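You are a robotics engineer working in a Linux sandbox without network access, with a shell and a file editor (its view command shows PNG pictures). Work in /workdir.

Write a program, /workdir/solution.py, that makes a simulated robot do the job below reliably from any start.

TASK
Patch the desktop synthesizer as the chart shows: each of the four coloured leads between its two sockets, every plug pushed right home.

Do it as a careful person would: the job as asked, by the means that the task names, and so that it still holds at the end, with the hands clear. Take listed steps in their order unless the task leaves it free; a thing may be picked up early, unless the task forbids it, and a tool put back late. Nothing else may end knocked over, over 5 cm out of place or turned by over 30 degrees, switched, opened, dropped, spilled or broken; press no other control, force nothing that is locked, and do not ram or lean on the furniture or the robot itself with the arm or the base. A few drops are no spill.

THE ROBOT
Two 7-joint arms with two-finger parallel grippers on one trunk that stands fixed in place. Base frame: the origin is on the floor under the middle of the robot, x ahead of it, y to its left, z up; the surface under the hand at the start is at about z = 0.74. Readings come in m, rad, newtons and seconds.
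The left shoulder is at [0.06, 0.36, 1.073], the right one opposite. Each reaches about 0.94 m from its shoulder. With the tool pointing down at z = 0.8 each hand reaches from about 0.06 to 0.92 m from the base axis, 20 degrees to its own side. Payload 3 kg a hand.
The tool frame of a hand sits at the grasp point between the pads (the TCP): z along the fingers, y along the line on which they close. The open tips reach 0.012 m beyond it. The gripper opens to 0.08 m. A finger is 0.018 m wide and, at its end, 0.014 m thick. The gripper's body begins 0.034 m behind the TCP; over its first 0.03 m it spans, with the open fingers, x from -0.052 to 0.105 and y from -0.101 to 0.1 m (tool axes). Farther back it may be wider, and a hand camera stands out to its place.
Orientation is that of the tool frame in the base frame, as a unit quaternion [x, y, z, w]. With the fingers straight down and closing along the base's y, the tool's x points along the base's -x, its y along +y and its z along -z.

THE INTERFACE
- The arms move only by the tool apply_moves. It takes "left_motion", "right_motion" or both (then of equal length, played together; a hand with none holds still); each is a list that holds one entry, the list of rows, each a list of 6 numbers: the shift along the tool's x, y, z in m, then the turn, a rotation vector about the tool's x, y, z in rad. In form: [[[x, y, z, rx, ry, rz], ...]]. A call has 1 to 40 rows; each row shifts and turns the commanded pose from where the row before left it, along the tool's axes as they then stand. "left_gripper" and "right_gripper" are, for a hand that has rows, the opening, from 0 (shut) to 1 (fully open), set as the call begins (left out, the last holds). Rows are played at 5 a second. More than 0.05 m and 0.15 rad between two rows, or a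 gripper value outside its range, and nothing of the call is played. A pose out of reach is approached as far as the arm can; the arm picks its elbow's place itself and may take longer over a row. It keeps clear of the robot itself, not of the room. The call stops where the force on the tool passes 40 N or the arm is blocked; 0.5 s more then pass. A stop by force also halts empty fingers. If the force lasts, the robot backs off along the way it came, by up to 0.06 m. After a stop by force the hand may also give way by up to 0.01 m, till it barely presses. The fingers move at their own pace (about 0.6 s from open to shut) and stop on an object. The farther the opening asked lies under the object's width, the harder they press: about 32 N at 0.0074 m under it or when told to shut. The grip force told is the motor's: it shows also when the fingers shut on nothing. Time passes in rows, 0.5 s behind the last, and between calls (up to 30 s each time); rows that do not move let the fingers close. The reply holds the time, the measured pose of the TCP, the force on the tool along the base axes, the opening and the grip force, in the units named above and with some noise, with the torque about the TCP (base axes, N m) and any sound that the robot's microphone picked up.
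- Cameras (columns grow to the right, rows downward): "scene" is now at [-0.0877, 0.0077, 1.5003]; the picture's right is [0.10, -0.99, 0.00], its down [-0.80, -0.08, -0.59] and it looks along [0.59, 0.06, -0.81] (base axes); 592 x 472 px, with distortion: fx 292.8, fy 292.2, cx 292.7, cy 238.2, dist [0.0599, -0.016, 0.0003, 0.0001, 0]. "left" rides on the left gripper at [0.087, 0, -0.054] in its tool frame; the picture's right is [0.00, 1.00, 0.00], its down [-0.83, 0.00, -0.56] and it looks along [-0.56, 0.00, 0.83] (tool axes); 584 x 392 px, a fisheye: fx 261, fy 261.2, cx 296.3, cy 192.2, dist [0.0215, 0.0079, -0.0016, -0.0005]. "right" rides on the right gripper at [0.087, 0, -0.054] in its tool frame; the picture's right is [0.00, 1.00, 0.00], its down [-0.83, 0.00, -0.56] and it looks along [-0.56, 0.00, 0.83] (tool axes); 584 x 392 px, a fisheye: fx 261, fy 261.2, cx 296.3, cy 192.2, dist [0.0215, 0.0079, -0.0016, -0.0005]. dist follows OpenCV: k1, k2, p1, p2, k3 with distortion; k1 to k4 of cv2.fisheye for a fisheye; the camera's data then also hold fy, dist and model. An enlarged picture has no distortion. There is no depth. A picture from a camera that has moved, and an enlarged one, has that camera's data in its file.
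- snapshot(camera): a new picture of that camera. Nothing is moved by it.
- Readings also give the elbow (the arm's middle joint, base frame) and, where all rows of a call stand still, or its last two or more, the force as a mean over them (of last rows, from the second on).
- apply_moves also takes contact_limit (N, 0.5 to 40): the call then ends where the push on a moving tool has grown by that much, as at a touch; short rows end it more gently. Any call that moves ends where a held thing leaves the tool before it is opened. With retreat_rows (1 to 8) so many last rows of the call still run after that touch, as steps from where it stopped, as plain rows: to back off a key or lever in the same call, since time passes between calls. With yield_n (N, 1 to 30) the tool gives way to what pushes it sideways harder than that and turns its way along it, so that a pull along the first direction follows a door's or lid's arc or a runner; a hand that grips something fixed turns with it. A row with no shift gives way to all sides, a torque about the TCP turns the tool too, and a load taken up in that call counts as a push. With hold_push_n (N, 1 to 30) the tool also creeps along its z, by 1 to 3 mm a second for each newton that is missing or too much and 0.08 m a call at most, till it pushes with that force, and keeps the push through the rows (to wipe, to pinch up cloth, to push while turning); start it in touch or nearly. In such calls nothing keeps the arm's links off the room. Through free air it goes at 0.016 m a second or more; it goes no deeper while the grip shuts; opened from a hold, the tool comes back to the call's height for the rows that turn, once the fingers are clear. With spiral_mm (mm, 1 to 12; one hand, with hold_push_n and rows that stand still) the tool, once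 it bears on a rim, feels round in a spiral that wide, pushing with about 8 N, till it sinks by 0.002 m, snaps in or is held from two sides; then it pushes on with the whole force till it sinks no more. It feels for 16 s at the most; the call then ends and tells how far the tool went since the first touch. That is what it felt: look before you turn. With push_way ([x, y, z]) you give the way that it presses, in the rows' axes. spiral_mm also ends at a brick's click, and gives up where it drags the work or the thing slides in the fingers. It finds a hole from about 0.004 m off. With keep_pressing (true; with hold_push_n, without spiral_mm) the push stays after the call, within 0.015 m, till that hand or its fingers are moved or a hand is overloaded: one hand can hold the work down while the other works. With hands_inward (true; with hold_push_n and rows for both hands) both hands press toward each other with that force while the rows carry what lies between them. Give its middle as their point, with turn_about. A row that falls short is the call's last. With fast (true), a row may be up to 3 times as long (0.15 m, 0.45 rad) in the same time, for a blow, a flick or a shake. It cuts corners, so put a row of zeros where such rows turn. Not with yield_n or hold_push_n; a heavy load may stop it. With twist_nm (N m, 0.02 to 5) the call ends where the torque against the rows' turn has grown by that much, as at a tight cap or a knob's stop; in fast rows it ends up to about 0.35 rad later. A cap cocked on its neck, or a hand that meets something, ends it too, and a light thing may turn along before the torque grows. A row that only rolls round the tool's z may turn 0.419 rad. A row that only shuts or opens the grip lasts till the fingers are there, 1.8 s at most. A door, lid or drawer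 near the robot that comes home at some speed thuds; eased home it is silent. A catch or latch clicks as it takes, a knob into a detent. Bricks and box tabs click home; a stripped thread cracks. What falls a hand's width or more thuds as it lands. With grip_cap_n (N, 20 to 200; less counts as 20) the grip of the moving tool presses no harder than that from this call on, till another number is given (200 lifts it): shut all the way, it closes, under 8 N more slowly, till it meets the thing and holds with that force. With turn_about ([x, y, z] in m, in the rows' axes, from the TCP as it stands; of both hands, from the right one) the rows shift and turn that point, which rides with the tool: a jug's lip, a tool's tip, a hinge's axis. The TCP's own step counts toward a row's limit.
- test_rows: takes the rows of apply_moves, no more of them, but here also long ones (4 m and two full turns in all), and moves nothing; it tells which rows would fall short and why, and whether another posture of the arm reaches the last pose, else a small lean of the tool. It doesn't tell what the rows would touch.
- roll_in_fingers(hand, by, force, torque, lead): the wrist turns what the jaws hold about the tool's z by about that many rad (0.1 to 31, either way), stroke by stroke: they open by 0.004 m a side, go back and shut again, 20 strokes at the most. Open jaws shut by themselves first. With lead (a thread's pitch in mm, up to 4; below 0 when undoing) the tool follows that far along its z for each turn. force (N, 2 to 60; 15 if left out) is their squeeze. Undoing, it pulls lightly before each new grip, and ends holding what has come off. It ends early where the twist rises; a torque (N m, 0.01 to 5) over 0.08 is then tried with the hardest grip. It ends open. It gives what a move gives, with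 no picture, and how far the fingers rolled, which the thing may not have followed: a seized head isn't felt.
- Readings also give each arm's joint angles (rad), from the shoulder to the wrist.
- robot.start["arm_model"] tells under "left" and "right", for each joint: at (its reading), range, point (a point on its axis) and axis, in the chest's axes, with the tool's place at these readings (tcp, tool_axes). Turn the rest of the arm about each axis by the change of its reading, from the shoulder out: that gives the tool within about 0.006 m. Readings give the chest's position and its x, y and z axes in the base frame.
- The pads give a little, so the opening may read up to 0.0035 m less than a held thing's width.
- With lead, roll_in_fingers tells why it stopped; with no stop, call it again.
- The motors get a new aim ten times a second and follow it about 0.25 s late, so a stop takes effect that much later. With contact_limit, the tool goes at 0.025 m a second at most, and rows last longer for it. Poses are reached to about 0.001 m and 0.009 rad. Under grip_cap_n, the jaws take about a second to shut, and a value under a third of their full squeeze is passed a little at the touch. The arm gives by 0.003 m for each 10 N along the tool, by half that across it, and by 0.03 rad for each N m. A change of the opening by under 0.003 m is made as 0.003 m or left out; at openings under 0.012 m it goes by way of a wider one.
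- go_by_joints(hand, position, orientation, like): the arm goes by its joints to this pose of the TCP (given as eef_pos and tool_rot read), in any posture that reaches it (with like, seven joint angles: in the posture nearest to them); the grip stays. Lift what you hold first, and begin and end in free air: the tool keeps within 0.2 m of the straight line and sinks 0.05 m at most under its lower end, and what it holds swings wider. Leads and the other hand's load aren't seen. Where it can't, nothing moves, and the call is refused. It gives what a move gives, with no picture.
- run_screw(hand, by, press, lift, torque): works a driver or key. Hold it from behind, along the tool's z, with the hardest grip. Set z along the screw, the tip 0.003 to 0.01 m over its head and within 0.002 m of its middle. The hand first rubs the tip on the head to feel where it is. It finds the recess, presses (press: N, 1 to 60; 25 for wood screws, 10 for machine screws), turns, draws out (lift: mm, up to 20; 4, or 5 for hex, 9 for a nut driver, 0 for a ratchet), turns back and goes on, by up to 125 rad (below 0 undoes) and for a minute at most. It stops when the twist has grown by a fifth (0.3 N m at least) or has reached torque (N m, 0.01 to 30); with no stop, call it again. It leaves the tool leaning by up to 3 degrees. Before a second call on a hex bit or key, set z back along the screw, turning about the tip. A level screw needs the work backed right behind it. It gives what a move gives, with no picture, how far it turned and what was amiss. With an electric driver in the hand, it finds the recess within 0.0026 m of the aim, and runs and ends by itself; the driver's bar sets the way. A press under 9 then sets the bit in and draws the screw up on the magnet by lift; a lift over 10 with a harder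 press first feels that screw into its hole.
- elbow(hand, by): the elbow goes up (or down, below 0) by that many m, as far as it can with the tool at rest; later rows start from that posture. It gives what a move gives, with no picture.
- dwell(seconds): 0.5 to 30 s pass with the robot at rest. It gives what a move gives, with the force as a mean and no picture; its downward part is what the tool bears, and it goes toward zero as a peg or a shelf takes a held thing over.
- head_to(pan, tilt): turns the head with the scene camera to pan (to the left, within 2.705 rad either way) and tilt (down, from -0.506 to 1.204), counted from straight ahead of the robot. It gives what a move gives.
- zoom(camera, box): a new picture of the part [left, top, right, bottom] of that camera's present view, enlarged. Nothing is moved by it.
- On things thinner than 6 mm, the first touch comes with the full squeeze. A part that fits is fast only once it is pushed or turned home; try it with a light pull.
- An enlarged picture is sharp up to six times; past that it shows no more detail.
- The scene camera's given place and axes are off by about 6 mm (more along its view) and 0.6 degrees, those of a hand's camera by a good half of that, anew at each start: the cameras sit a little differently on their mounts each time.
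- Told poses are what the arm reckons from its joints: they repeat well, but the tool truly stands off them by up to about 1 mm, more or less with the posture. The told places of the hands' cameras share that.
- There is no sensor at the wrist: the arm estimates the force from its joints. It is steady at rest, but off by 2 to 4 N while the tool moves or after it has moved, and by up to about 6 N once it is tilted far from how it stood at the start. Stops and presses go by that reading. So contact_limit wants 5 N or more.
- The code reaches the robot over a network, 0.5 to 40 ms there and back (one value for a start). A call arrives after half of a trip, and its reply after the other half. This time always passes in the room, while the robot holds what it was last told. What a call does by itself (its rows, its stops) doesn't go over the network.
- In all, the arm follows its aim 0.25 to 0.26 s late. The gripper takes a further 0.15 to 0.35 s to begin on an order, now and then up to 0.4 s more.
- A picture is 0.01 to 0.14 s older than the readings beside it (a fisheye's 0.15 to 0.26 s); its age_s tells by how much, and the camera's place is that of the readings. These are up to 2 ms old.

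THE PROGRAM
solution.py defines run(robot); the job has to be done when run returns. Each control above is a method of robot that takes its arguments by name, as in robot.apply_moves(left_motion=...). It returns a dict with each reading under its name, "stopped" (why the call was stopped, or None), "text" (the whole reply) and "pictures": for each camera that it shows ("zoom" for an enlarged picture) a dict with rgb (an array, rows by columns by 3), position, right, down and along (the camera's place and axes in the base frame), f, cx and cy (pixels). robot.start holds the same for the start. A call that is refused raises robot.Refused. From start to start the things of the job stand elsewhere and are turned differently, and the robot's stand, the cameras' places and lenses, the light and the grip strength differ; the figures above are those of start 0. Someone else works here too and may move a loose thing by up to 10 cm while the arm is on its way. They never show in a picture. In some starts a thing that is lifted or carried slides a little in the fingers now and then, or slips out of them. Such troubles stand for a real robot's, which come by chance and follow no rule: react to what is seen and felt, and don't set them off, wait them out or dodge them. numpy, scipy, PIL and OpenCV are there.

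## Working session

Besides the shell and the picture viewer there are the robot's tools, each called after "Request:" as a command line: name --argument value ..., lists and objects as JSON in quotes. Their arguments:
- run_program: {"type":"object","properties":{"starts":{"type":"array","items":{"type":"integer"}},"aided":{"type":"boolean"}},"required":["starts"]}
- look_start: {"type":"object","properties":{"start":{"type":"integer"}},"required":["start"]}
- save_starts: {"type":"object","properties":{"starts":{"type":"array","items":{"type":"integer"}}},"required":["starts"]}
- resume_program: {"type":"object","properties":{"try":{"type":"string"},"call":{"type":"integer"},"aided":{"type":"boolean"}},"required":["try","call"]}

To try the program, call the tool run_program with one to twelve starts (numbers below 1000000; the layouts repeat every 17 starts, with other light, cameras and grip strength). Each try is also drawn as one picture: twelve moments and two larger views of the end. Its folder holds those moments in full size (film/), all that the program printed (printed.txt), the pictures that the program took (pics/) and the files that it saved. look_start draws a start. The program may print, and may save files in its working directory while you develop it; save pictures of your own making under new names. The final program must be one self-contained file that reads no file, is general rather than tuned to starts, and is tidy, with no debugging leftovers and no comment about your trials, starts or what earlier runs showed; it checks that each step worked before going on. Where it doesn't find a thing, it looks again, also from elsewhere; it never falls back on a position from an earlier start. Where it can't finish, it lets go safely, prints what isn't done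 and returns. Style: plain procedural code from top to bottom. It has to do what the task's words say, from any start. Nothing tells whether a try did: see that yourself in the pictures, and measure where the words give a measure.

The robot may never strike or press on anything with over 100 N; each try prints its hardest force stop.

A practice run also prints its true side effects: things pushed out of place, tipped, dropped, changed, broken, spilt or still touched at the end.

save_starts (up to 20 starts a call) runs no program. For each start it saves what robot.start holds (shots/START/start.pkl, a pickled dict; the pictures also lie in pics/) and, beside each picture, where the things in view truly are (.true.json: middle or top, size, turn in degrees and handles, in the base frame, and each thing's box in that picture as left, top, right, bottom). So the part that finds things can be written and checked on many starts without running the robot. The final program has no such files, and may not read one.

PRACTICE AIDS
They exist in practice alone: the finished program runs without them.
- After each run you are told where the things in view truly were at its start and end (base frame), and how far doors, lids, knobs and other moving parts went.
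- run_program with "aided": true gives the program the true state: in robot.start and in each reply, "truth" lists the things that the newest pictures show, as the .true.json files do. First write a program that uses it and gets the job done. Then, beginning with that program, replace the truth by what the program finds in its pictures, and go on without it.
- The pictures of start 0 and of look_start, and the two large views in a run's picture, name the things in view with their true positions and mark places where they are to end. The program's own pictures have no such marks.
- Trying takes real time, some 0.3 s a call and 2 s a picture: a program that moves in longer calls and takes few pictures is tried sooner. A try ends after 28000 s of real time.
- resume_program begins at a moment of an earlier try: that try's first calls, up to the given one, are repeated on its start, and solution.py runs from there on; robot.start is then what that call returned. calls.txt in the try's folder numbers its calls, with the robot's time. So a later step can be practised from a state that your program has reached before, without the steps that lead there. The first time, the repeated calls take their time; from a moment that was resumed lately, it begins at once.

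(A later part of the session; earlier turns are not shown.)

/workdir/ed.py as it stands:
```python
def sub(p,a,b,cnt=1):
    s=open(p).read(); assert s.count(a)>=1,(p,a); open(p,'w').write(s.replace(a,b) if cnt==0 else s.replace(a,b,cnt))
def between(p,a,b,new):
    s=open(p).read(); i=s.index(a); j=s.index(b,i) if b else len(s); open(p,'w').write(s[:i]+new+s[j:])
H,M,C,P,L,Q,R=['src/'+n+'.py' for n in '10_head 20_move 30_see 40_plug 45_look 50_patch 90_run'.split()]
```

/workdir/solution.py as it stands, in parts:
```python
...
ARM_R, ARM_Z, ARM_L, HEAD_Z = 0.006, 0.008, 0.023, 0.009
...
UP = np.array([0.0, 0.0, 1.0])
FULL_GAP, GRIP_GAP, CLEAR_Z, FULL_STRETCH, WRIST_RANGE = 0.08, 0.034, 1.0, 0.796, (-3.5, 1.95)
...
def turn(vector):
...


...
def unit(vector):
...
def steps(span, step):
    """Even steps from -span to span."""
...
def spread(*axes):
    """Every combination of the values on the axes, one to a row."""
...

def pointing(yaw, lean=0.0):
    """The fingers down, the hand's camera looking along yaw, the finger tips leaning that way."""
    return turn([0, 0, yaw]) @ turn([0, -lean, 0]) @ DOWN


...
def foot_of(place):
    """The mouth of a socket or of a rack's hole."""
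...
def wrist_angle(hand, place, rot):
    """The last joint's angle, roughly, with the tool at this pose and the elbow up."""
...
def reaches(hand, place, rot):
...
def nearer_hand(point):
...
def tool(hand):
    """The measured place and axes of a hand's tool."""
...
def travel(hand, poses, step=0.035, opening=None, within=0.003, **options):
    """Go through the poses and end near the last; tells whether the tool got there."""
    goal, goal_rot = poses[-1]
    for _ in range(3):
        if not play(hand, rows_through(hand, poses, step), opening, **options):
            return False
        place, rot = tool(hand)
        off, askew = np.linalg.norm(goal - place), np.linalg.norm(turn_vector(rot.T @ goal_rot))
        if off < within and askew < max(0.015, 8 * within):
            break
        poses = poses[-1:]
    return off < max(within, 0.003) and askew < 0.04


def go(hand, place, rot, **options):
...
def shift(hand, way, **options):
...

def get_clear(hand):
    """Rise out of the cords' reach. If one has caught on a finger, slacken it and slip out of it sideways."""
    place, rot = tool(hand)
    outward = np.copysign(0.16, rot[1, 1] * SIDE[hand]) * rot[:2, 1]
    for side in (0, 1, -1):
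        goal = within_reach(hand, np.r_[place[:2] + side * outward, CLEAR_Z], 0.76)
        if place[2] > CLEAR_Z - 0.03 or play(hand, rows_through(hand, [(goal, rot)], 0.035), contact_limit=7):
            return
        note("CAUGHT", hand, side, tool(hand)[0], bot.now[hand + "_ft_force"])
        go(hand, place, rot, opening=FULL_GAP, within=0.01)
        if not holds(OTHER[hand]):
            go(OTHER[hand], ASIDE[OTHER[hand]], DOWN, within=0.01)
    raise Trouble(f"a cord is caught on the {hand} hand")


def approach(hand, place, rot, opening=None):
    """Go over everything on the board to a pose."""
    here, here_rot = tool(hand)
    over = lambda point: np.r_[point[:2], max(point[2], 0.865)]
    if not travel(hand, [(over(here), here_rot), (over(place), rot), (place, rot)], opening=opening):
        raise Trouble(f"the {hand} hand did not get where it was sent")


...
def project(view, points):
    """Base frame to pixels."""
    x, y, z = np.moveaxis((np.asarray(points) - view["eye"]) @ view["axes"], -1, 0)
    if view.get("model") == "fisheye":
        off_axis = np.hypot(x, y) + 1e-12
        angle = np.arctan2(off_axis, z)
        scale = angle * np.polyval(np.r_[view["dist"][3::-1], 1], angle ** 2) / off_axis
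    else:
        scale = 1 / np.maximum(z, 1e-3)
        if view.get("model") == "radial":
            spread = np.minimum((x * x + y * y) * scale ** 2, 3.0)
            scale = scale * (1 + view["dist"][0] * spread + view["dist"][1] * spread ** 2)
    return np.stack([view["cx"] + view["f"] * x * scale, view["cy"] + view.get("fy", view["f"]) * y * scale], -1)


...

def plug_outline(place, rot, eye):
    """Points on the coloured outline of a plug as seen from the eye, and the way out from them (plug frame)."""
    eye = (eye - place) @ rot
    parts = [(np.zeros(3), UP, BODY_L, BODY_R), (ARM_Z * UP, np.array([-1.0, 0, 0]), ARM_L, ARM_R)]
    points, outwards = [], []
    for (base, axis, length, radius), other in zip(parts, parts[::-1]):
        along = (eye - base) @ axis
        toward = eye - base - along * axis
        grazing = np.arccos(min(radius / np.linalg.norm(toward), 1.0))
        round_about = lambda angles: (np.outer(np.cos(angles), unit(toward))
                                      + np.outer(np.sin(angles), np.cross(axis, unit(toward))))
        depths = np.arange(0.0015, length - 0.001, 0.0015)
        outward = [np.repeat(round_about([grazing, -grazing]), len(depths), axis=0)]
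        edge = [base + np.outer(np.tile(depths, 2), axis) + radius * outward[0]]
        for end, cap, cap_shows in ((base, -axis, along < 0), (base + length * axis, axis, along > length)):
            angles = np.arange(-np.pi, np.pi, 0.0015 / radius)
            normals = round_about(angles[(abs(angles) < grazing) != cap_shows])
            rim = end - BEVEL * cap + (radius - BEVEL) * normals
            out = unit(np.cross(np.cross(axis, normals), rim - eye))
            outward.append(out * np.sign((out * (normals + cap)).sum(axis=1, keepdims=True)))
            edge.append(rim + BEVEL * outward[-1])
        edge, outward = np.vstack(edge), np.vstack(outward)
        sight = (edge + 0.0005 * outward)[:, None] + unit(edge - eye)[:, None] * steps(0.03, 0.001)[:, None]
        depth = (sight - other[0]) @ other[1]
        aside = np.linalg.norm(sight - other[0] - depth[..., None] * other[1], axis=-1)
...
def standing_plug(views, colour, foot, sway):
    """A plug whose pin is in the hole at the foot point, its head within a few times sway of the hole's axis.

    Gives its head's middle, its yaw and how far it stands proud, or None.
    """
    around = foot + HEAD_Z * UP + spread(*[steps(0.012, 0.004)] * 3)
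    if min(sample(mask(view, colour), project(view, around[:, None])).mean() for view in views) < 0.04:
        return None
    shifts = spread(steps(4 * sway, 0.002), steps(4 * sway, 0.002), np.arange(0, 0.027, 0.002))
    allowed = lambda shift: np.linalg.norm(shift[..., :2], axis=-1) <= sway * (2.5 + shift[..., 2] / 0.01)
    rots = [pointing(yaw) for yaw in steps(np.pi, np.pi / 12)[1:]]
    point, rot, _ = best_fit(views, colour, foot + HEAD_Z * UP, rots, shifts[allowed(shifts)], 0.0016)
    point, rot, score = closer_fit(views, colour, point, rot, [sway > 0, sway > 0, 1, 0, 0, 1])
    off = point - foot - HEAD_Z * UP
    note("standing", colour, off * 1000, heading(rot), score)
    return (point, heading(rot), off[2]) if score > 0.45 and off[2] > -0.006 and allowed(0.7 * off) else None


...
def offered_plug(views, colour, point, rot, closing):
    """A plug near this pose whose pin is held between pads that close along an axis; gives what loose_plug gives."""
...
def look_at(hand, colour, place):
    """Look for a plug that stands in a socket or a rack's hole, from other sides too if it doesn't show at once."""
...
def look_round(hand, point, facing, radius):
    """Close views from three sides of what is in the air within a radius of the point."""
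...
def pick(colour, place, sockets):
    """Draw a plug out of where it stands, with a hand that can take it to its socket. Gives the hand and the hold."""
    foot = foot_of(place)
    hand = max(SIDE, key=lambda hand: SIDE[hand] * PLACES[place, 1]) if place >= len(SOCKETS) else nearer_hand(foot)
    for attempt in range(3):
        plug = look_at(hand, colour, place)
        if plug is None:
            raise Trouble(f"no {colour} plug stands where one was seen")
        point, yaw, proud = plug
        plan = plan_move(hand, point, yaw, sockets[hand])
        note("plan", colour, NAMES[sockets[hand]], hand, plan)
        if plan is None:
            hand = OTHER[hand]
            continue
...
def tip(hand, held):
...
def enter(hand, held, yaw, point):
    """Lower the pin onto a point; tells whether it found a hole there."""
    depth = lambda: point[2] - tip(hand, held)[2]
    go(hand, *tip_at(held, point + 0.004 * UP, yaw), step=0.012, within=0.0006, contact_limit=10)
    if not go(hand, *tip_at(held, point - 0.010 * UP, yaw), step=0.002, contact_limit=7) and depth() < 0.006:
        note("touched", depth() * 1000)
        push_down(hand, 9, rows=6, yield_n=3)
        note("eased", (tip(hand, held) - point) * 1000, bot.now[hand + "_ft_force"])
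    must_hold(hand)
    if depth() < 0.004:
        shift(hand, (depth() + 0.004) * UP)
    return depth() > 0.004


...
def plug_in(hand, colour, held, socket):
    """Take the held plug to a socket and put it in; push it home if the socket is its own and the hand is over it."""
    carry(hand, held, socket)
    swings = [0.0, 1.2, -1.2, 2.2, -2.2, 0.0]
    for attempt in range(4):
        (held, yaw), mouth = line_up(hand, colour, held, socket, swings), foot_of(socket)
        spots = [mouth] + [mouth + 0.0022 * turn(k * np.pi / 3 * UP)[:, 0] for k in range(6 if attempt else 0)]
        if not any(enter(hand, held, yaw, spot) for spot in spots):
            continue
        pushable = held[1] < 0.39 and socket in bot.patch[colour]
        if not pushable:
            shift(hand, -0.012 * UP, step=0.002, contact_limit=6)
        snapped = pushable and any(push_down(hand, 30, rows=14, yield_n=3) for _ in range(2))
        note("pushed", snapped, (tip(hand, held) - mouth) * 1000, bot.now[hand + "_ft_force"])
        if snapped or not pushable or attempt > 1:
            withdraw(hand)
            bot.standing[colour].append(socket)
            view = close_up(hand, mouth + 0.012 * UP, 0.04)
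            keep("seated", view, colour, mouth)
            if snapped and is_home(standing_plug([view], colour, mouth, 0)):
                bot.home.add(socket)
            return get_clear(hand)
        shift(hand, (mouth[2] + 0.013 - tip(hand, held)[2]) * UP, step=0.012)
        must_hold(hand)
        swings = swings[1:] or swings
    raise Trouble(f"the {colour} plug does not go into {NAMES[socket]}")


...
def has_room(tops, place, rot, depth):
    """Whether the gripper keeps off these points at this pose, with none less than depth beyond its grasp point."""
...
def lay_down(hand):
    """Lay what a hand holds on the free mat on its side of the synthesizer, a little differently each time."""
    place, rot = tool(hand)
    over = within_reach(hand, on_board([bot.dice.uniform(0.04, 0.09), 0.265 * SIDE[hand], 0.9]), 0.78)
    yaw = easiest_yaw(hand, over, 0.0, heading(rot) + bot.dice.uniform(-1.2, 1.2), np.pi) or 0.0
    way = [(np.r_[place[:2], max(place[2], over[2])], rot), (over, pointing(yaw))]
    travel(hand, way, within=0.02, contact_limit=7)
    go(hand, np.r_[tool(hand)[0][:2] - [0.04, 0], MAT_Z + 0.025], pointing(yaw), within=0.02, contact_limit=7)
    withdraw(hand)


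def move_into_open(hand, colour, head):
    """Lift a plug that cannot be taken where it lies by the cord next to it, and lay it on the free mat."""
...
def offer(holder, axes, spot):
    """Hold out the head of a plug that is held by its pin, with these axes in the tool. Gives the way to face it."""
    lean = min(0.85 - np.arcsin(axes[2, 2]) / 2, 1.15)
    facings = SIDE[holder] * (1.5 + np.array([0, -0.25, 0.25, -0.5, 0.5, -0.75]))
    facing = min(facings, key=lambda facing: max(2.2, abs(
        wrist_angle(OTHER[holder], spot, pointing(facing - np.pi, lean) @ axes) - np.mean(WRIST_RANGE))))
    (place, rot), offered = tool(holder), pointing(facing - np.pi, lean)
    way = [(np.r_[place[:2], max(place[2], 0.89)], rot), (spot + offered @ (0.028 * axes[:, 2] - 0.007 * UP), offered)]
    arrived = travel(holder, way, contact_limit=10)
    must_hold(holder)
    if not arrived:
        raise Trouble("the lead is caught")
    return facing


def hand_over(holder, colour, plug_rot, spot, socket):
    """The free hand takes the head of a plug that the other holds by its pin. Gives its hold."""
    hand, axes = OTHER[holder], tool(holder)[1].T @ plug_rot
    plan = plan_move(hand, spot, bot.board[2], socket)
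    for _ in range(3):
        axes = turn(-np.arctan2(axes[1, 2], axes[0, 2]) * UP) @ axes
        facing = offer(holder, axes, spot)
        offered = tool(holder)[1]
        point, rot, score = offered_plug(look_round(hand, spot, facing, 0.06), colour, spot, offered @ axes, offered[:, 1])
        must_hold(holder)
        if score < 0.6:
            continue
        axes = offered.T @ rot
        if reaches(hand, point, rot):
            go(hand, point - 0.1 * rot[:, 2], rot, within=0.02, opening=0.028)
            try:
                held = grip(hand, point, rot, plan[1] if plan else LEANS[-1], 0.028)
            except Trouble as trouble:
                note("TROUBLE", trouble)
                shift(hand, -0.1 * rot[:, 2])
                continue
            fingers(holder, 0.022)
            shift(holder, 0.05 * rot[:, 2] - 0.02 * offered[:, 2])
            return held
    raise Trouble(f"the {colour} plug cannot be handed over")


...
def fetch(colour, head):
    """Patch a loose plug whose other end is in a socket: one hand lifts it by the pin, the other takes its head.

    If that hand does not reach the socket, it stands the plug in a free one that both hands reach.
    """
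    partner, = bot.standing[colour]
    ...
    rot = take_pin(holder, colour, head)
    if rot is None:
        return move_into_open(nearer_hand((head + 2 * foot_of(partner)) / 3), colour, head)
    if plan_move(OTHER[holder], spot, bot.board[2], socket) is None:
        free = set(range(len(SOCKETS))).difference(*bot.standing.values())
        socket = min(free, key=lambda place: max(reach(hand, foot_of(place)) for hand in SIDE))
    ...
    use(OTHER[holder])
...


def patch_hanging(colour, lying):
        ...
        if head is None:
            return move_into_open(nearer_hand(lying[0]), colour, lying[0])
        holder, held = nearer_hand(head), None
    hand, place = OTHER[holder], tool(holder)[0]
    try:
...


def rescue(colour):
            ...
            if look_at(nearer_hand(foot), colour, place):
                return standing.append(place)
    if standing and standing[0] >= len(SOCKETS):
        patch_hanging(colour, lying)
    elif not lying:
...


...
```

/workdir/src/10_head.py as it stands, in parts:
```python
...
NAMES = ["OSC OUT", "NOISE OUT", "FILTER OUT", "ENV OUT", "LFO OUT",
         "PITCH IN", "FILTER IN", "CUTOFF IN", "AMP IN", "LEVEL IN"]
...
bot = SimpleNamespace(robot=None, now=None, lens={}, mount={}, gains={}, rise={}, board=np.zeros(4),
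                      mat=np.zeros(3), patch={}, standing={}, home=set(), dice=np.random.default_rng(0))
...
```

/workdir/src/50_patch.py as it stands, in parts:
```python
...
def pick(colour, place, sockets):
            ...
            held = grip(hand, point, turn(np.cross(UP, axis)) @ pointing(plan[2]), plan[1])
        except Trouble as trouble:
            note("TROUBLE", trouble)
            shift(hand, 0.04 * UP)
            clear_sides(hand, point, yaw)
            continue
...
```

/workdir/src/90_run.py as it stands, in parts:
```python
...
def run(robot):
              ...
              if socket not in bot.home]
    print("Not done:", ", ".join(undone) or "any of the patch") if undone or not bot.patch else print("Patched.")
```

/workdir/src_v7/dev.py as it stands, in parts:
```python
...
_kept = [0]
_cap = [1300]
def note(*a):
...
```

View /workdir/m.png

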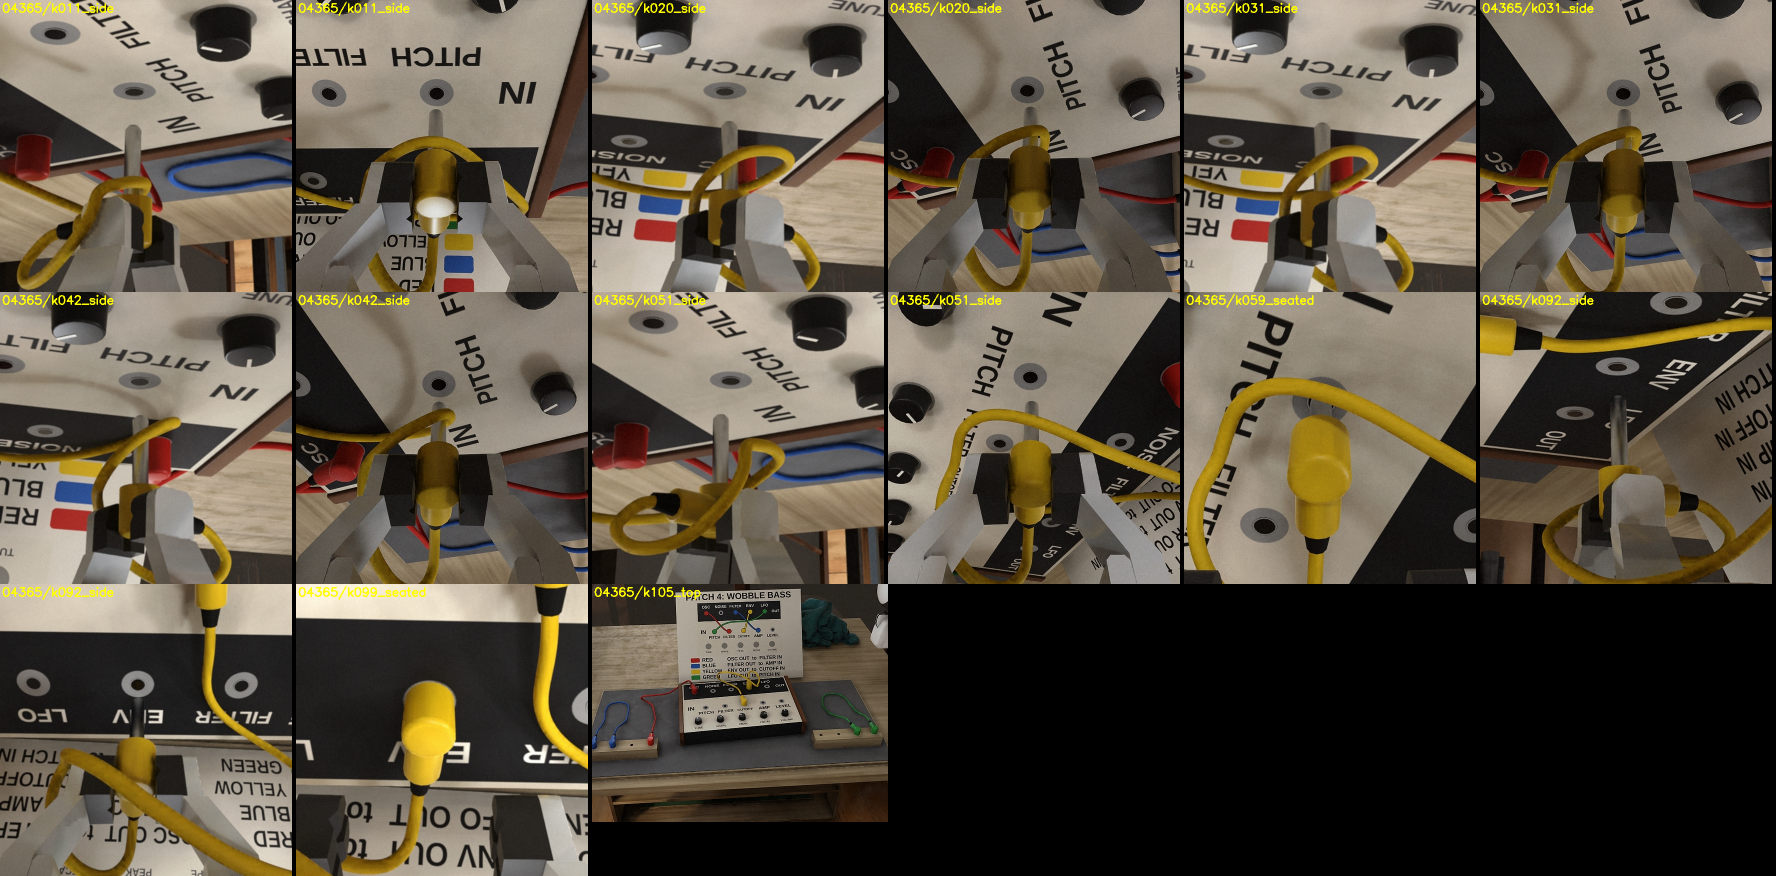

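```bash
cd /workdir && cp -r src src_v8 && cat > final.py <<'E'
import glob,re
s=''.join(open(f).read() for f in sorted(glob.glob('/workdir/src/[0-9]*.py')))
s=re.sub(r'except Trouble as trouble:\n\s+note\("TROUBLE", trouble\)\n','except Trouble:\n',s)
s=''.join(l for l in s.splitlines(True) if not re.match(r'\s*(note|keep)\(',l)).rstrip()+'\n'
open('/workdir/final_out.py','w').write(s)
for i,l in enumerate(s.splitlines(),1):
    if len(l)>120: print(i,len(l),l)
print(len(s.splitlines()),'lines')
E
python3 - <<'E'
from ed import *
sub(Q,'x_placeholder','',0) if False else None
sub(R,'''        except Trouble as trouble:
            note("TROUBLE", trouble)
            unsure = True
''','''        except (Trouble, bot.robot.Refused) as trouble:
            note("TROUBLE", trouble)
            print(f"Another try at {NAMES[socket]}: {trouble}")
            unsure = True
''') if 'unsure' in open(R).read() else sub(Q,'''        except Trouble as trouble:
            note("TROUBLE", trouble)
            unsure = True
''','''        except (Trouble, bot.robot.Refused) as trouble:
            note("TROUBLE", trouble)
            print(f"Another try at {NAMES[socket]}: {trouble}")
            unsure = True
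''')
sub(R,'''    print("Not done:", ", ".join(undone) or "any of the patch") if undone or not bot.patch else print("Patched.")
''','''    if undone or not bot.patch:
        print("Not done:", ", ".join(undone) or "the whole patch")
    else:
        print("All four leads are patched and pushed home.")
''')
E
python3 final.py; python3 -m pyflakes final_out.py; grep -n "_truth\|note(\|keep(" final_out.py
```

```text
177 127         first, tilted, last = (wrist_angle(hand, *pose) for pose in ((place, rot), (goal, turn(tilt) @ rot), (goal, goal_rot)))
770 126         go(hand, point + turn(yaw * UP) @ [-0.14 - 0.4 * radius, 0, 0.11], pointing(yaw, 0.55), opening=FULL_GAP, within=0.02)
944 121     """The nearest point of a cord that runs within a margin of a socket's middle and the way to push it off, or None."""
1092 121     roomy = (pose for depth in (0.009, 0.005) for pose in poses if reaches(hand, *pose) and has_room(tops, *pose, depth))
1176 123         point, rot, score = offered_plug(look_round(hand, spot, facing, 0.06), colour, spot, offered @ axes, offered[:, 1])
1374 lines
python3.13: No module named pyflakes
```

```bash
cd /workdir && python3 - <<'E'
from ed import *
sub(M,'''        first, tilted, last = (wrist_angle(hand, *pose) for pose in ((place, rot), (goal, turn(tilt) @ rot), (goal, goal_rot)))
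''','''        first, last = wrist_angle(hand, place, rot), wrist_angle(hand, goal, goal_rot)
        tilted = wrist_angle(hand, goal, turn(tilt) @ rot)
''')
sub(M,'''    over = lambda point: np.r_[point[:2], max(point[2], 0.865)]
    if not travel(hand, [(over(here), here_rot), (over(place), rot), (place, rot)], opening=opening):
''','''    way = [(no_lower(here, 0.865), here_rot), (no_lower(place, 0.865), rot), (place, rot)]
    if not travel(hand, way, opening=opening):
''')
sub(H,'def pointing(','''def no_lower(point, height):
    return np.r_[point[:2], max(point[2], height)]


def pointing(''')
sub(Q,'(np.r_[place[:2], max(place[2], over[2])], rot)','(no_lower(place, over[2]), rot)')
sub(Q,'''    way = [(np.r_[place[:2], max(place[2], 0.89)], rot), (spot''','''    way = [(no_lower(place, 0.89), rot), (spot''')
sub(L,'''        go(hand, point + turn(yaw * UP) @ [-0.14 - 0.4 * radius, 0, 0.11], pointing(yaw, 0.55), opening=FULL_GAP, within=0.02)
''','''        place = point + turn(yaw * UP) @ [-0.14 - 0.4 * radius, 0, 0.11]
        go(hand, place, pointing(yaw, 0.55), opening=FULL_GAP, within=0.02)
''')
sub(Q,'''"""The nearest point of a cord that runs within a margin of a socket's middle and the way to push it off, or None."""''','''"""The nearest point of a cord within a margin of a socket's middle and the way to push it off, or None."""''')
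sub(Q,'''    roomy = (pose for depth in (0.009, 0.005) for pose in poses if reaches(hand, *pose) and has_room(tops, *pose, depth))
''','''    roomy = (pose for depth in (0.009, 0.005) for pose in poses
             if reaches(hand, *pose) and has_room(tops, *pose, depth))
''')
sub(Q,'''        offered = tool(holder)[1]
        point, rot, score = offered_plug(look_round(hand, spot, facing, 0.06), colour, spot, offered @ axes, offered[:, 1])
''','''        offered, views = tool(holder)[1], look_round(hand, spot, facing, 0.06)
        point, rot, score = offered_plug(views, colour, spot, offered @ axes, offered[:, 1])
''')
sub(C,'''            spread = np.minimum((x * x + y * y) * scale ** 2, 3.0)
            scale = scale * (1 + view["dist"][0] * spread + view["dist"][1] * spread ** 2)
''','''            square = np.minimum((x * x + y * y) * scale ** 2, 3.0)
            scale = scale * (1 + view["dist"][0] * square + view["dist"][1] * square ** 2)
''')
sub(Q,'''            return get_clear(hand)
''','''            get_clear(hand)
            return
''')
sub(Q,'''                return standing.append(place)
''','''                standing.append(place)
                return
''')
sub(Q,'''        return move_into_open(nearer_hand((head + 2 * foot_of(partner)) / 3), colour, head)
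''','''        move_into_open(nearer_hand((head + 2 * foot_of(partner)) / 3), colour, head)
        return
''')
sub(Q,'''            return move_into_open(nearer_hand(lying[0]), colour, lying[0])
''','''            move_into_open(nearer_hand(lying[0]), colour, lying[0])
            return
''')
sub(Q,'''    depth = lambda: point[2] - tip(hand, held)[2]
    go(hand''','''    def depth():
        return point[2] - tip(hand, held)[2]

    go(hand''')
sub(P,'''        round_about = lambda angles: (np.outer(np.cos(angles), unit(toward))
                                      + np.outer(np.sin(angles), np.cross(axis, unit(toward))))
''','')
sub(P,'np.repeat(round_about([grazing, -grazing]), len(depths), axis=0)','np.repeat(round_about(axis, toward, [grazing, -grazing]), len(depths), axis=0)')
sub(P,'normals = round_about(angles[','normals = round_about(axis, toward, angles[')
sub(P,'def plug_outline(','''def round_about(axis, start, angles):
    """Directions across an axis, at these angles from a first one."""
    return np.outer(np.cos(angles), unit(start)) + np.outer(np.sin(angles), np.cross(axis, unit(start)))


def plug_outline(''')
sub(P,'''    around = foot + HEAD_Z * UP + spread(*[steps(0.012, 0.004)] * 3)
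''','''    def allowed(offset):
        return np.linalg.norm(offset[..., :2], axis=-1) <= sway * (2.5 + offset[..., 2] / 0.01)

    around = foot + HEAD_Z * UP + spread(*[steps(0.012, 0.004)] * 3)
''')
sub(P,'''    allowed = lambda shift: np.linalg.norm(shift[..., :2], axis=-1) <= sway * (2.5 + shift[..., 2] / 0.01)
''','')
sub(Q,"for attempt in range(3):\n        plug = look_at(hand, colour, place)","for _ in range(3):\n        plug = look_at(hand, colour, place)")
E
python3 final.py; ./build.sh; python3 - <<'E'
import ast,builtins
src=open('/workdir/final_out.py').read(); t=ast.parse(src)
defs={n.name for n in t.body if isinstance(n,(ast.FunctionDef,ast.ClassDef))}
glob=set(defs)
for n in t.body:
    if isinstance(n,ast.Assign): glob|={x.id for tt in n.targets for x in ast.walk(tt) if isinstance(x,ast.Name)}
    if isinstance(n,(ast.Import,ast.ImportFrom)): glob|={a.asname or a.name for a in n.names}
used={x.id for x in ast.walk(t) if isinstance(x,ast.Name) and isinstance(x.ctx,ast.Load)}
print('unused globals',glob-used)
for f in t.body:
    if isinstance(f,ast.FunctionDef):
        st={x.id for x in ast.walk(f) if isinstance(x,ast.Name) and isinstance(x.ctx,ast.Store)}|{a.arg for x in ast.walk(f) if isinstance(x,ast.arguments) for a in x.args+([x.vararg] if x.vararg else [])+([x.kwarg] if x.kwarg else [])}|{x.name for x in ast.walk(f) if isinstance(x,(ast.FunctionDef,ast.ExceptHandler)) and x is not f and x.name}
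        ld={x.id for x in ast.walk(f) if isinstance(x,ast.Name) and isinstance(x.ctx,ast.Load)}
        if st-ld-{'_'}: print(f.name,'unused',st-ld-{'_'})
        if ld-st-glob-set(dir(builtins)): print(f.name,'UNDEFINED',ld-st-glob-set(dir(builtins)))
        if st&glob: print(f.name,'shadows',st&glob)
E
sed -i 's/^_cap = \[1300\]/_cap = [1500]/' src/dev.py; ./build.sh; tail -5 solution.py; cat lg.sh
```

```text
1392 lines
unused globals {'run'}
        p = sorted(glob.glob(f"/workdir/runs/*{folder[3:]}/pics/*_{cam}.json"))[-1]
        v = {k: np.array(x) if isinstance(x, list) else x for k, x in json.load(open(p)).items()}
        v["rgb"] = cv2.imread(p[:-4] + "png")
        bot.lens[cam] = v
    settle()
#!/bin/bash
# lg.sh RUN : filtered log
awk '!/fit_board|match_panel/ && !(/\] standing / && $NF+0<0.3)' runs/$1/log.txt | cut -c1-190
```

Request:
run_program --starts '[93,99,110,116,33,37,40,43,47,36]'

```text
start 93: the program ran to its end; ended at 1021 s after 588 calls; force stops 1, the hardest at 40 N; side effects: none; picture: runs/044_start93/film.png
truly, at the start (base frame, m): red angled lead middle [0.734, 0.288, 0.766]; red angled plug middle [0.622, 0.31, 0.779], turned -89.0 degrees; red angled plug middle [0.623, 0.262, 0.779], turned -89.0 degrees; blue angled lead middle [0.732, 0.384, 0.766]; blue angled plug middle [0.621, 0.406, 0.779], turned -89.0 degrees; blue angled plug middle [0.622, 0.358, 0.779], turned -89.0 degrees; yellow angled lead middle [0.741, -0.216, 0.76]; yellow angled plug middle [0.638, -0.171, 0.759], turned 94.0 degrees; yellow angled plug middle [0.633, -0.236, 0.779], turned -89.0 degrees; green angled lead middle [0.745, -0.306, 0.766]; green angled plug middle [0.634, -0.284, 0.779], turned -89.0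 degrees; green angled plug middle [0.635, -0.332, 0.779], turned -89.0 degrees; desktop synthesizer middle [0.726, 0.039, 0.782], turned -89.0 degrees; patching board middle [0.716, 0.038, 0.762], turned -89.0 degrees
truly, at the end (base frame, m): red angled lead middle [0.779, 0.168, 0.823]; red angled plug middle [0.793, 0.166, 0.797], turned -80.0 degrees; red angled plug middle [0.725, 0.08, 0.797], turned -86.0 degrees; blue angled lead middle [0.784, 0.087, 0.815]; blue angled plug middle [0.795, 0.055, 0.797], turned -85.0 degrees; blue angled plug middle [0.727, -0.031, 0.797], turned -90.0 degrees; yellow angled lead middle [0.763, 0.062, 0.809]; yellow angled plug middle [0.726, 0.024, 0.797], turned -91.0 degrees; yellow angled plug middle [0.796, 0.001, 0.797], turned -77.0 degrees; green angled lead middle [0.819, -0.013, 0.811]; green angled plug middle [0.724, 0.133, 0.797], turned -95.0 degrees; green angled plug middle [0.797, -0.056, 0.797], turned -87.0 degrees; order slip middle [0.82, 0.83, 0.88], its own corners [[0.715, 0.904, 0.88], [0.715, 0.756, 0.88], [0.925, 0.756, 0.88], [0.925, 0.904, 0.88]], 99% lying open
Another try at ENV OUT: the plug slipped out of the left hand
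All four leads are patched and pushed home.

start 99: the program ran to its end; ended at 722 s after 423 calls; force stops 0; side effects: none; picture: runs/044_start99/film.png
truly, at the start (base frame, m): red angled lead middle [0.737, 0.178, 0.766]; red angled plug middle [0.626, 0.201, 0.779], turned -90.0 degrees; red angled plug middle [0.626, 0.154, 0.779], turned -90.0 degrees; blue angled lead middle [0.736, 0.274, 0.766]; blue angled plug middle [0.625, 0.297, 0.779], turned -90.0 degrees; blue angled plug middle [0.625, 0.25, 0.779], turned -90.0 degrees; yellow angled lead middle [0.732, -0.326, 0.76]; yellow angled plug middle [0.638, -0.267, 0.759], turned 87.0 degrees; yellow angled plug middle [0.629, -0.344, 0.779], turned -90.0 degrees; green angled lead middle [0.74, -0.416, 0.766]; green angled plug middle [0.629, -0.392, 0.779], turned -90.0 degrees; green angled plug middle [0.629, -0.44, 0.779], turned -90.0 degrees; desktop synthesizer middle [0.726, -0.071, 0.782], turned -90.0 degrees; patching board middle [0.716, -0.071, 0.762], turned -90.0 degrees
truly, at the end (base frame, m): red angled lead middle [0.772, 0.066, 0.816]; red angled plug middle [0.794, 0.053, 0.797], turned -93.0 degrees; red angled plug middle [0.725, -0.03, 0.797], turned -91.0 degrees; blue angled lead middle [0.824, -0.047, 0.798]; blue angled plug middle [0.795, -0.056, 0.798], turned -88.0 degrees; blue angled plug middle [0.725, -0.143, 0.797], turned -105.0 degrees; yellow angled lead middle [0.858, -0.061, 0.793]; yellow angled plug middle [0.725, -0.085, 0.797], turned -91.0 degrees; yellow angled plug middle [0.795, -0.112, 0.797], turned -92.0 degrees; green angled lead middle [0.814, -0.123, 0.814]; green angled plug middle [0.724, 0.025, 0.797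], turned -89.0 degrees; green angled plug middle [0.796, -0.167, 0.797], turned -91.0 degrees; order slip middle [0.82, 0.73, 0.88], its own corners [[0.715, 0.804, 0.88], [0.715, 0.656, 0.88], [0.925, 0.656, 0.88], [0.925, 0.804, 0.88]], 99% lying open
All four leads are patched and pushed home.

start 110: the program ran to its end; ended at 689 s after 406 calls; force stops 0; side effects: none; picture: runs/044_start110/film.png
truly, at the start (base frame, m): red angled lead middle [0.734, 0.288, 0.766]; red angled plug middle [0.622, 0.31, 0.779], turned -89.0 degrees; red angled plug middle [0.623, 0.262, 0.779], turned -89.0 degrees; blue angled lead middle [0.732, 0.384, 0.766]; blue angled plug middle [0.621, 0.406, 0.779], turned -89.0 degrees; blue angled plug middle [0.622, 0.358, 0.779], turned -89.0 degrees; yellow angled lead middle [0.741, -0.216, 0.76]; yellow angled plug middle [0.638, -0.171, 0.759], turned 94.0 degrees; yellow angled plug middle [0.633, -0.236, 0.779], turned -89.0 degrees; green angled lead middle [0.745, -0.306, 0.766]; green angled plug middle [0.634, -0.284, 0.779], turned -89.0 degrees; green angled plug middle [0.635, -0.332, 0.779], turned -89.0 degrees; desktop synthesizer middle [0.726, 0.039, 0.782], turned -89.0 degrees; patching board middle [0.716, 0.038, 0.762], turned -89.0 degrees
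truly, at the end (base frame, m): red angled lead middle [0.786, 0.178, 0.824]; red angled plug middle [0.793, 0.165, 0.797], turned -81.0 degrees; red angled plug middle [0.725, 0.079, 0.797], turned -94.0 degrees; blue angled lead middle [0.828, 0.068, 0.795]; blue angled plug middle [0.795, 0.054, 0.797], turned -86.0 degrees; blue angled plug middle [0.727, -0.031, 0.797], turned -92.0 degrees; yellow angled lead middle [0.859, 0.047, 0.788]; yellow angled plug middle [0.726, 0.025, 0.797], turned -89.0 degrees; yellow angled plug middle [0.796, -0.002, 0.797], turned -94.0 degrees; green angled lead middle [0.818, -0.011, 0.814]; green angled plug middle [0.724, 0.134, 0.797], turned -90.0 degrees; green angled plug middle [0.797, -0.056, 0.797], turned -86.0 degrees; order slip middle [0.82, 0.83, 0.88], its own corners [[0.715, 0.904, 0.88], [0.715, 0.756, 0.88], [0.925, 0.756, 0.88], [0.925, 0.904, 0.88]], 99% lying open
All four leads are patched and pushed home.

start 116: the program ran to its end; ended at 685 s after 394 calls; force stops 0; side effects: none; picture: runs/044_start116/film.png
truly, at the start (base frame, m): red angled lead middle [0.737, 0.178, 0.766]; red angled plug middle [0.625, 0.202, 0.779], turned -90.0 degrees; red angled plug middle [0.626, 0.154, 0.779], turned -90.0 degrees; blue angled lead middle [0.736, 0.275, 0.766]; blue angled plug middle [0.625, 0.298, 0.779], turned -90.0 degrees; blue angled plug middle [0.625, 0.25, 0.779], turned -90.0 degrees; yellow angled lead middle [0.732, -0.325, 0.76]; yellow angled plug middle [0.638, -0.267, 0.759], turned 87.0 degrees; yellow angled plug middle [0.629, -0.344, 0.779], turned -90.0 degrees; green angled lead middle [0.74, -0.416, 0.766]; green angled plug middle [0.629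, -0.392, 0.779], turned -90.0 degrees; green angled plug middle [0.629, -0.44, 0.779], turned -90.0 degrees
truly, at the end (base frame, m): red angled lead middle [0.795, 0.048, 0.829]; red angled plug middle [0.794, 0.055, 0.797], turned -85.0 degrees; red angled plug middle [0.725, -0.03, 0.797], turned -90.0 degrees; blue angled lead middle [0.794, -0.024, 0.823]; blue angled plug middle [0.795, -0.056, 0.797], turned -89.0 degrees; blue angled plug middle [0.725, -0.139, 0.797], turned -89.0 degrees; yellow angled lead middle [0.858, -0.06, 0.795]; yellow angled plug middle [0.725, -0.086, 0.797], turned -94.0 degrees; yellow angled plug middle [0.795, -0.111, 0.797], turned -91.0 degrees; green angled lead middle [0.82, -0.118, 0.813]; green angled plug middle [0.724, 0.026, 0.797], turned -84.0 degrees; green angled plug middle [0.796, -0.165, 0.797], turned -82.0 degrees; order slip middle [0.82, 0.73, 0.88], its own corners [[0.715, 0.804, 0.88], [0.715, 0.656, 0.88], [0.925, 0.656, 0.88], [0.925, 0.804, 0.88]], 99% lying open
All four leads are patched and pushed home.

start 33: the program ran to its end; ended at 569 s after 356 calls; force stops 0; side effects: none; picture: runs/044_start33/film.png
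truly, at the start (base frame, m): red angled lead middle [0.738, 0.271, 0.766]; red angled plug middle [0.627, 0.294, 0.779], turned -89.0 degrees; red angled plug middle [0.627, 0.246, 0.779], turned -89.0 degrees; blue angled lead middle [0.737, 0.367, 0.766]; blue angled plug middle [0.626, 0.39, 0.779], turned -89.0 degrees; blue angled plug middle [0.626, 0.342, 0.779], turned -89.0 degrees; yellow angled lead middle [0.743, -0.227, 0.766]; yellow angled plug middle [0.631, -0.204, 0.779], turned -89.0 degrees; yellow angled plug middle [0.632, -0.252, 0.779], turned -89.0 degrees; green angled lead middle [0.744, -0.323, 0.766]; green angled plug middle [0.632, -0.3, 0.779], turned -89.0 degrees; green angled plug middle [0.633, -0.348, 0.779], turned -89.0 degrees; desktop synthesizer middle [0.728, 0.022, 0.782], turned -89.0 degrees; patching board middle [0.718, 0.022, 0.762], turned -89.0 degrees
truly, at the end (base frame, m): red angled lead middle [0.79, 0.139, 0.832]; red angled plug middle [0.796, 0.148, 0.797], turned -83.0 degrees; red angled plug middle [0.727, 0.062, 0.797], turned -95.0 degrees; blue angled lead middle [0.793, 0.066, 0.822]; blue angled plug middle [0.797, 0.038, 0.797], turned -85.0 degrees; blue angled plug middle [0.728, -0.047, 0.797], turned -91.0 degrees; yellow angled lead middle [0.823, -0.075, 0.817]; yellow angled plug middle [0.727, 0.007, 0.797], turned -95.0 degrees; yellow angled plug middle [0.798, -0.02, 0.797], turned -96.0 degrees; green angled lead middle [0.813, -0.029, 0.814]; green angled plug middle [0.726, 0.118, 0.797], turned -88.0 degrees; green angled plug middle [0.798, -0.073, 0.797], turned -86.0 degrees; order slip middle [0.82, 0.78, 0.88], its own corners [[0.715, 0.854, 0.88], [0.715, 0.706, 0.88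], [0.925, 0.706, 0.88], [0.925, 0.854, 0.88]], 99% lying open
All four leads are patched and pushed home.

start 37: the program ran to its end; ended at 567 s after 356 calls; force stops 0; side effects: none; picture: runs/044_start37/film.png
truly, at the start (base frame, m): red angled lead middle [0.743, 0.313, 0.766]; red angled plug middle [0.632, 0.338, 0.779], turned -90.0 degrees; red angled plug middle [0.632, 0.29, 0.779], turned -90.0 degrees; blue angled lead middle [0.744, 0.41, 0.766]; blue angled plug middle [0.633, 0.434, 0.779], turned -90.0 degrees; blue angled plug middle [0.632, 0.386, 0.779], turned -90.0 degrees; yellow angled lead middle [0.741, -0.185, 0.766]; yellow angled plug middle [0.63, -0.16, 0.779], turned -90.0 degrees; yellow angled plug middle [0.63, -0.208, 0.779], turned -90.0 degrees; green angled lead middle [0.741, -0.281, 0.766]; green angled plug middle [0.63, -0.256, 0.779], turned -90.0 degrees; green angled plug middle [0.63, -0.304, 0.779], turned -90.0 degrees; desktop synthesizer middle [0.73, 0.065, 0.782], turned -90.0 degrees; patching board middle [0.72, 0.065, 0.762], turned -90.0 degrees
truly, at the end (base frame, m): red angled lead middle [0.799, 0.18, 0.828]; red angled plug middle [0.8, 0.188, 0.797], turned -89.0 degrees; red angled plug middle [0.729, 0.105, 0.797], turned -94.0 degrees; blue angled lead middle [0.8, 0.108, 0.822]; blue angled plug middle [0.799, 0.078, 0.797], turned -90.0 degrees; blue angled plug middle [0.729, -0.004, 0.797], turned -90.0 degrees; yellow angled lead middle [0.823, -0.032, 0.817]; yellow angled plug middle [0.729, 0.05, 0.797], turned -92.0 degrees; yellow angled plug middle [0.799, 0.022, 0.797], turned -96.0 degrees; green angled lead middle [0.816, 0.013, 0.814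]; green angled plug middle [0.73, 0.161, 0.797], turned -90.0 degrees; green angled plug middle [0.799, -0.031, 0.797], turned -87.0 degrees; order slip middle [0.82, 0.83, 0.88], its own corners [[0.715, 0.904, 0.88], [0.715, 0.756, 0.88], [0.925, 0.756, 0.88], [0.925, 0.904, 0.88]], 99% lying open
All four leads are patched and pushed home.

start 40: the program ran to its end; ended at 541 s after 347 calls; force stops 1, the hardest at 40 N; side effects: none; picture: runs/044_start40/film.png
truly, at the start (base frame, m): red angled lead middle [0.737, 0.182, 0.766]; red angled plug middle [0.626, 0.206, 0.779], turned -90.0 degrees; red angled plug middle [0.626, 0.158, 0.779], turned -90.0 degrees; blue angled lead middle [0.736, 0.279, 0.766]; blue angled plug middle [0.625, 0.302, 0.779], turned -90.0 degrees; blue angled plug middle [0.625, 0.254, 0.779], turned -90.0 degrees; yellow angled lead middle [0.738, -0.316, 0.766]; yellow angled plug middle [0.627, -0.292, 0.779], turned -90.0 degrees; yellow angled plug middle [0.627, -0.34, 0.779], turned -90.0 degrees; green angled lead middle [0.738, -0.412, 0.766]; green angled plug middle [0.627, -0.388, 0.779], turned -90.0 degrees; green angled plug middle [0.627, -0.436, 0.779], turned -90.0 degrees; desktop synthesizer middle [0.725, -0.066, 0.782], turned -90.0 degrees; patching board middle [0.715, -0.066, 0.762], turned -90.0 degrees
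truly, at the end (base frame, m): red angled lead middle [0.784, 0.049, 0.828]; red angled plug middle [0.794, 0.058, 0.797], turned -87.0 degrees; red angled plug middle [0.724, -0.026, 0.797], turned -92.0 degrees; blue angled lead middle [0.787, -0.027, 0.817]; blue angled plug middle [0.794, -0.053, 0.797], turned -93.0 degrees; blue angled plug middle [0.724, -0.137, 0.797], turned -98.0 degrees; yellow angled lead middle [0.819, -0.163, 0.818]; yellow angled plug middle [0.724, -0.081, 0.797], turned -94.0 degrees; yellow angled plug middle [0.794, -0.108, 0.797], turned -95.0 degrees; green angled lead middle [0.81, -0.118, 0.813]; green angled plug middle [0.724, 0.03, 0.797], turned -87.0 degrees; green angled plug middle [0.795, -0.162, 0.797], turned -89.0 degrees; order slip middle [0.82, 0.73, 0.88], its own corners [[0.715, 0.804, 0.88], [0.715, 0.656, 0.88], [0.925, 0.656, 0.88], [0.925, 0.804, 0.88]], 99% lying open
All four leads are patched and pushed home.

start 43: the program ran to its end; ended at 673 s after 422 calls; force stops 1, the hardest at 40 N; side effects: none; picture: runs/044_start43/film.png
truly, at the start (base frame, m): red angled lead middle [0.729, 0.326, 0.766]; red angled plug middle [0.618, 0.35, 0.779], turned -90.0 degrees; red angled plug middle [0.618, 0.302, 0.779], turned -90.0 degrees; blue angled lead middle [0.728, 0.423, 0.766]; blue angled plug middle [0.617, 0.446, 0.779], turned -90.0 degrees; blue angled plug middle [0.617, 0.398, 0.779], turned -90.0 degrees; yellow angled lead middle [0.732, -0.172, 0.766]; yellow angled plug middle [0.621, -0.148, 0.779], turned -90.0 degrees; yellow angled plug middle [0.621, -0.196, 0.779], turned -90.0 degrees; green angled lead middle [0.732, -0.268, 0.766]; green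 angled plug middle [0.621, -0.244, 0.779], turned -90.0 degrees; green angled plug middle [0.621, -0.292, 0.779], turned -90.0 degrees; desktop synthesizer middle [0.718, 0.078, 0.782], turned -90.0 degrees; patching board middle [0.708, 0.077, 0.762], turned -90.0 degrees
truly, at the end (base frame, m): red angled lead middle [0.775, 0.218, 0.814]; red angled plug middle [0.787, 0.203, 0.797], turned -85.0 degrees; red angled plug middle [0.717, 0.117, 0.797], turned -95.0 degrees; blue angled lead middle [0.822, 0.103, 0.795]; blue angled plug middle [0.787, 0.092, 0.797], turned -90.0 degrees; blue angled plug middle [0.718, 0.008, 0.797], turned -90.0 degrees; yellow angled lead middle [0.81, -0.02, 0.819]; yellow angled plug middle [0.717, 0.063, 0.797], turned -92.0 degrees; yellow angled plug middle [0.788, 0.036, 0.797], turned -95.0 degrees; green angled lead middle [0.8, 0.022, 0.816]; green angled plug middle [0.717, 0.174, 0.797], turned -90.0 degrees; green angled plug middle [0.788, -0.019, 0.797], turned -96.0 degrees; order slip middle [0.82, 0.83, 0.88], its own corners [[0.715, 0.904, 0.88], [0.715, 0.756, 0.88], [0.925, 0.756, 0.88], [0.925, 0.904, 0.88]], 99% lying open
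Another try at AMP IN: the plug slipped out of the left hand
All four leads are patched and pushed home.

start 47: the program ran to its end; ended at 579 s after 365 calls; force stops 0; side effects: none; picture: runs/044_start47/film.png
truly, at the start (base frame, m): red angled lead middle [0.742, 0.339, 0.766]; red angled plug middle [0.631, 0.363, 0.779], turned -90.0 degrees; red angled plug middle [0.631, 0.315, 0.779], turned -90.0 degrees; blue angled lead middle [0.742, 0.435, 0.766]; blue angled plug middle [0.631, 0.459, 0.779], turned -90.0 degrees; blue angled plug middle [0.631, 0.411, 0.779], turned -90.0 degrees; yellow angled lead middle [0.742, -0.159, 0.766]; yellow angled plug middle [0.631, -0.135, 0.779], turned -90.0 degrees; yellow angled plug middle [0.631, -0.183, 0.779], turned -90.0 degrees; green angled lead middle [0.742, -0.255, 0.766]; green angled plug middle [0.631, -0.231, 0.779], turned -90.0 degrees; green angled plug middle [0.631, -0.279, 0.779], turned -90.0 degrees; desktop synthesizer middle [0.73, 0.09, 0.782], turned -90.0 degrees; patching board middle [0.72, 0.09, 0.762], turned -90.0 degrees
truly, at the end (base frame, m): red angled lead middle [0.798, 0.207, 0.829]; red angled plug middle [0.799, 0.215, 0.797], turned -85.0 degrees; red angled plug middle [0.729, 0.13, 0.797], turned -94.0 degrees; blue angled lead middle [0.797, 0.135, 0.823]; blue angled plug middle [0.799, 0.104, 0.797], turned -88.0 degrees; blue angled plug middle [0.729, 0.021, 0.797], turned -88.0 degrees; yellow angled lead middle [0.818, -0.003, 0.82]; yellow angled plug middle [0.729, 0.077, 0.797], turned -87.0 degrees; yellow angled plug middle [0.799, 0.05, 0.797], turned -85.0 degrees; green angled lead middle [0.777, 0.07, 0.824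]; green angled plug middle [0.728, 0.192, 0.797], turned -61.0 degrees; green angled plug middle [0.799, -0.004, 0.797], turned -80.0 degrees
All four leads are patched and pushed home.

start 36: the program ran to its end; ended at 560 s after 355 calls; force stops 0; side effects: none; picture: runs/044_start36/film.png
truly, at the start (base frame, m): red angled lead middle [0.736, 0.144, 0.766]; red angled plug middle [0.625, 0.169, 0.779], turned -91.0 degrees; red angled plug middle [0.625, 0.121, 0.779], turned -90.0 degrees; blue angled lead middle [0.737, 0.24, 0.766]; blue angled plug middle [0.626, 0.265, 0.779], turned -90.0 degrees; blue angled plug middle [0.625, 0.217, 0.779], turned -90.0 degrees; yellow angled lead middle [0.732, -0.354, 0.766]; yellow angled plug middle [0.621, -0.329, 0.779], turned -91.0 degrees; yellow angled plug middle [0.62, -0.377, 0.779], turned -90.0 degrees; green angled lead middle [0.731, -0.45, 0.766]; green angled plug middle [0.62, -0.425, 0.779], turned -91.0 degrees; green angled plug middle [0.62, -0.473, 0.779], turned -90.0 degrees; desktop synthesizer middle [0.721, -0.105, 0.782], turned -90.0 degrees; patching board middle [0.711, -0.105, 0.762], turned -90.0 degrees
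truly, at the end (base frame, m): red angled lead middle [0.791, 0.012, 0.833]; red angled plug middle [0.792, 0.019, 0.797], turned -87.0 degrees; red angled plug middle [0.721, -0.064, 0.797], turned -90.0 degrees; blue angled lead middle [0.789, -0.061, 0.822]; blue angled plug middle [0.791, -0.091, 0.797], turned -90.0 degrees; blue angled plug middle [0.72, -0.174, 0.797], turned -91.0 degrees; yellow angled lead middle [0.814, -0.199, 0.819]; yellow angled plug middle [0.721, -0.119, 0.797], turned -93.0 degrees; yellow angled plug middle [0.79, -0.146, 0.797], turned -91.0 degrees; green angled lead middle [0.805, -0.156, 0.815]; green angled plug middle [0.721, -0.008, 0.797], turned -85.0 degrees; green angled plug middle [0.79, -0.201, 0.797], turned -90.0 degrees; order slip middle [0.82, 0.63, 0.88], its own corners [[0.715, 0.704, 0.88], [0.715, 0.556, 0.88], [0.925, 0.556, 0.88], [0.925, 0.704, 0.88]], 99% lying open
All four leads are patched and pushed home.
```

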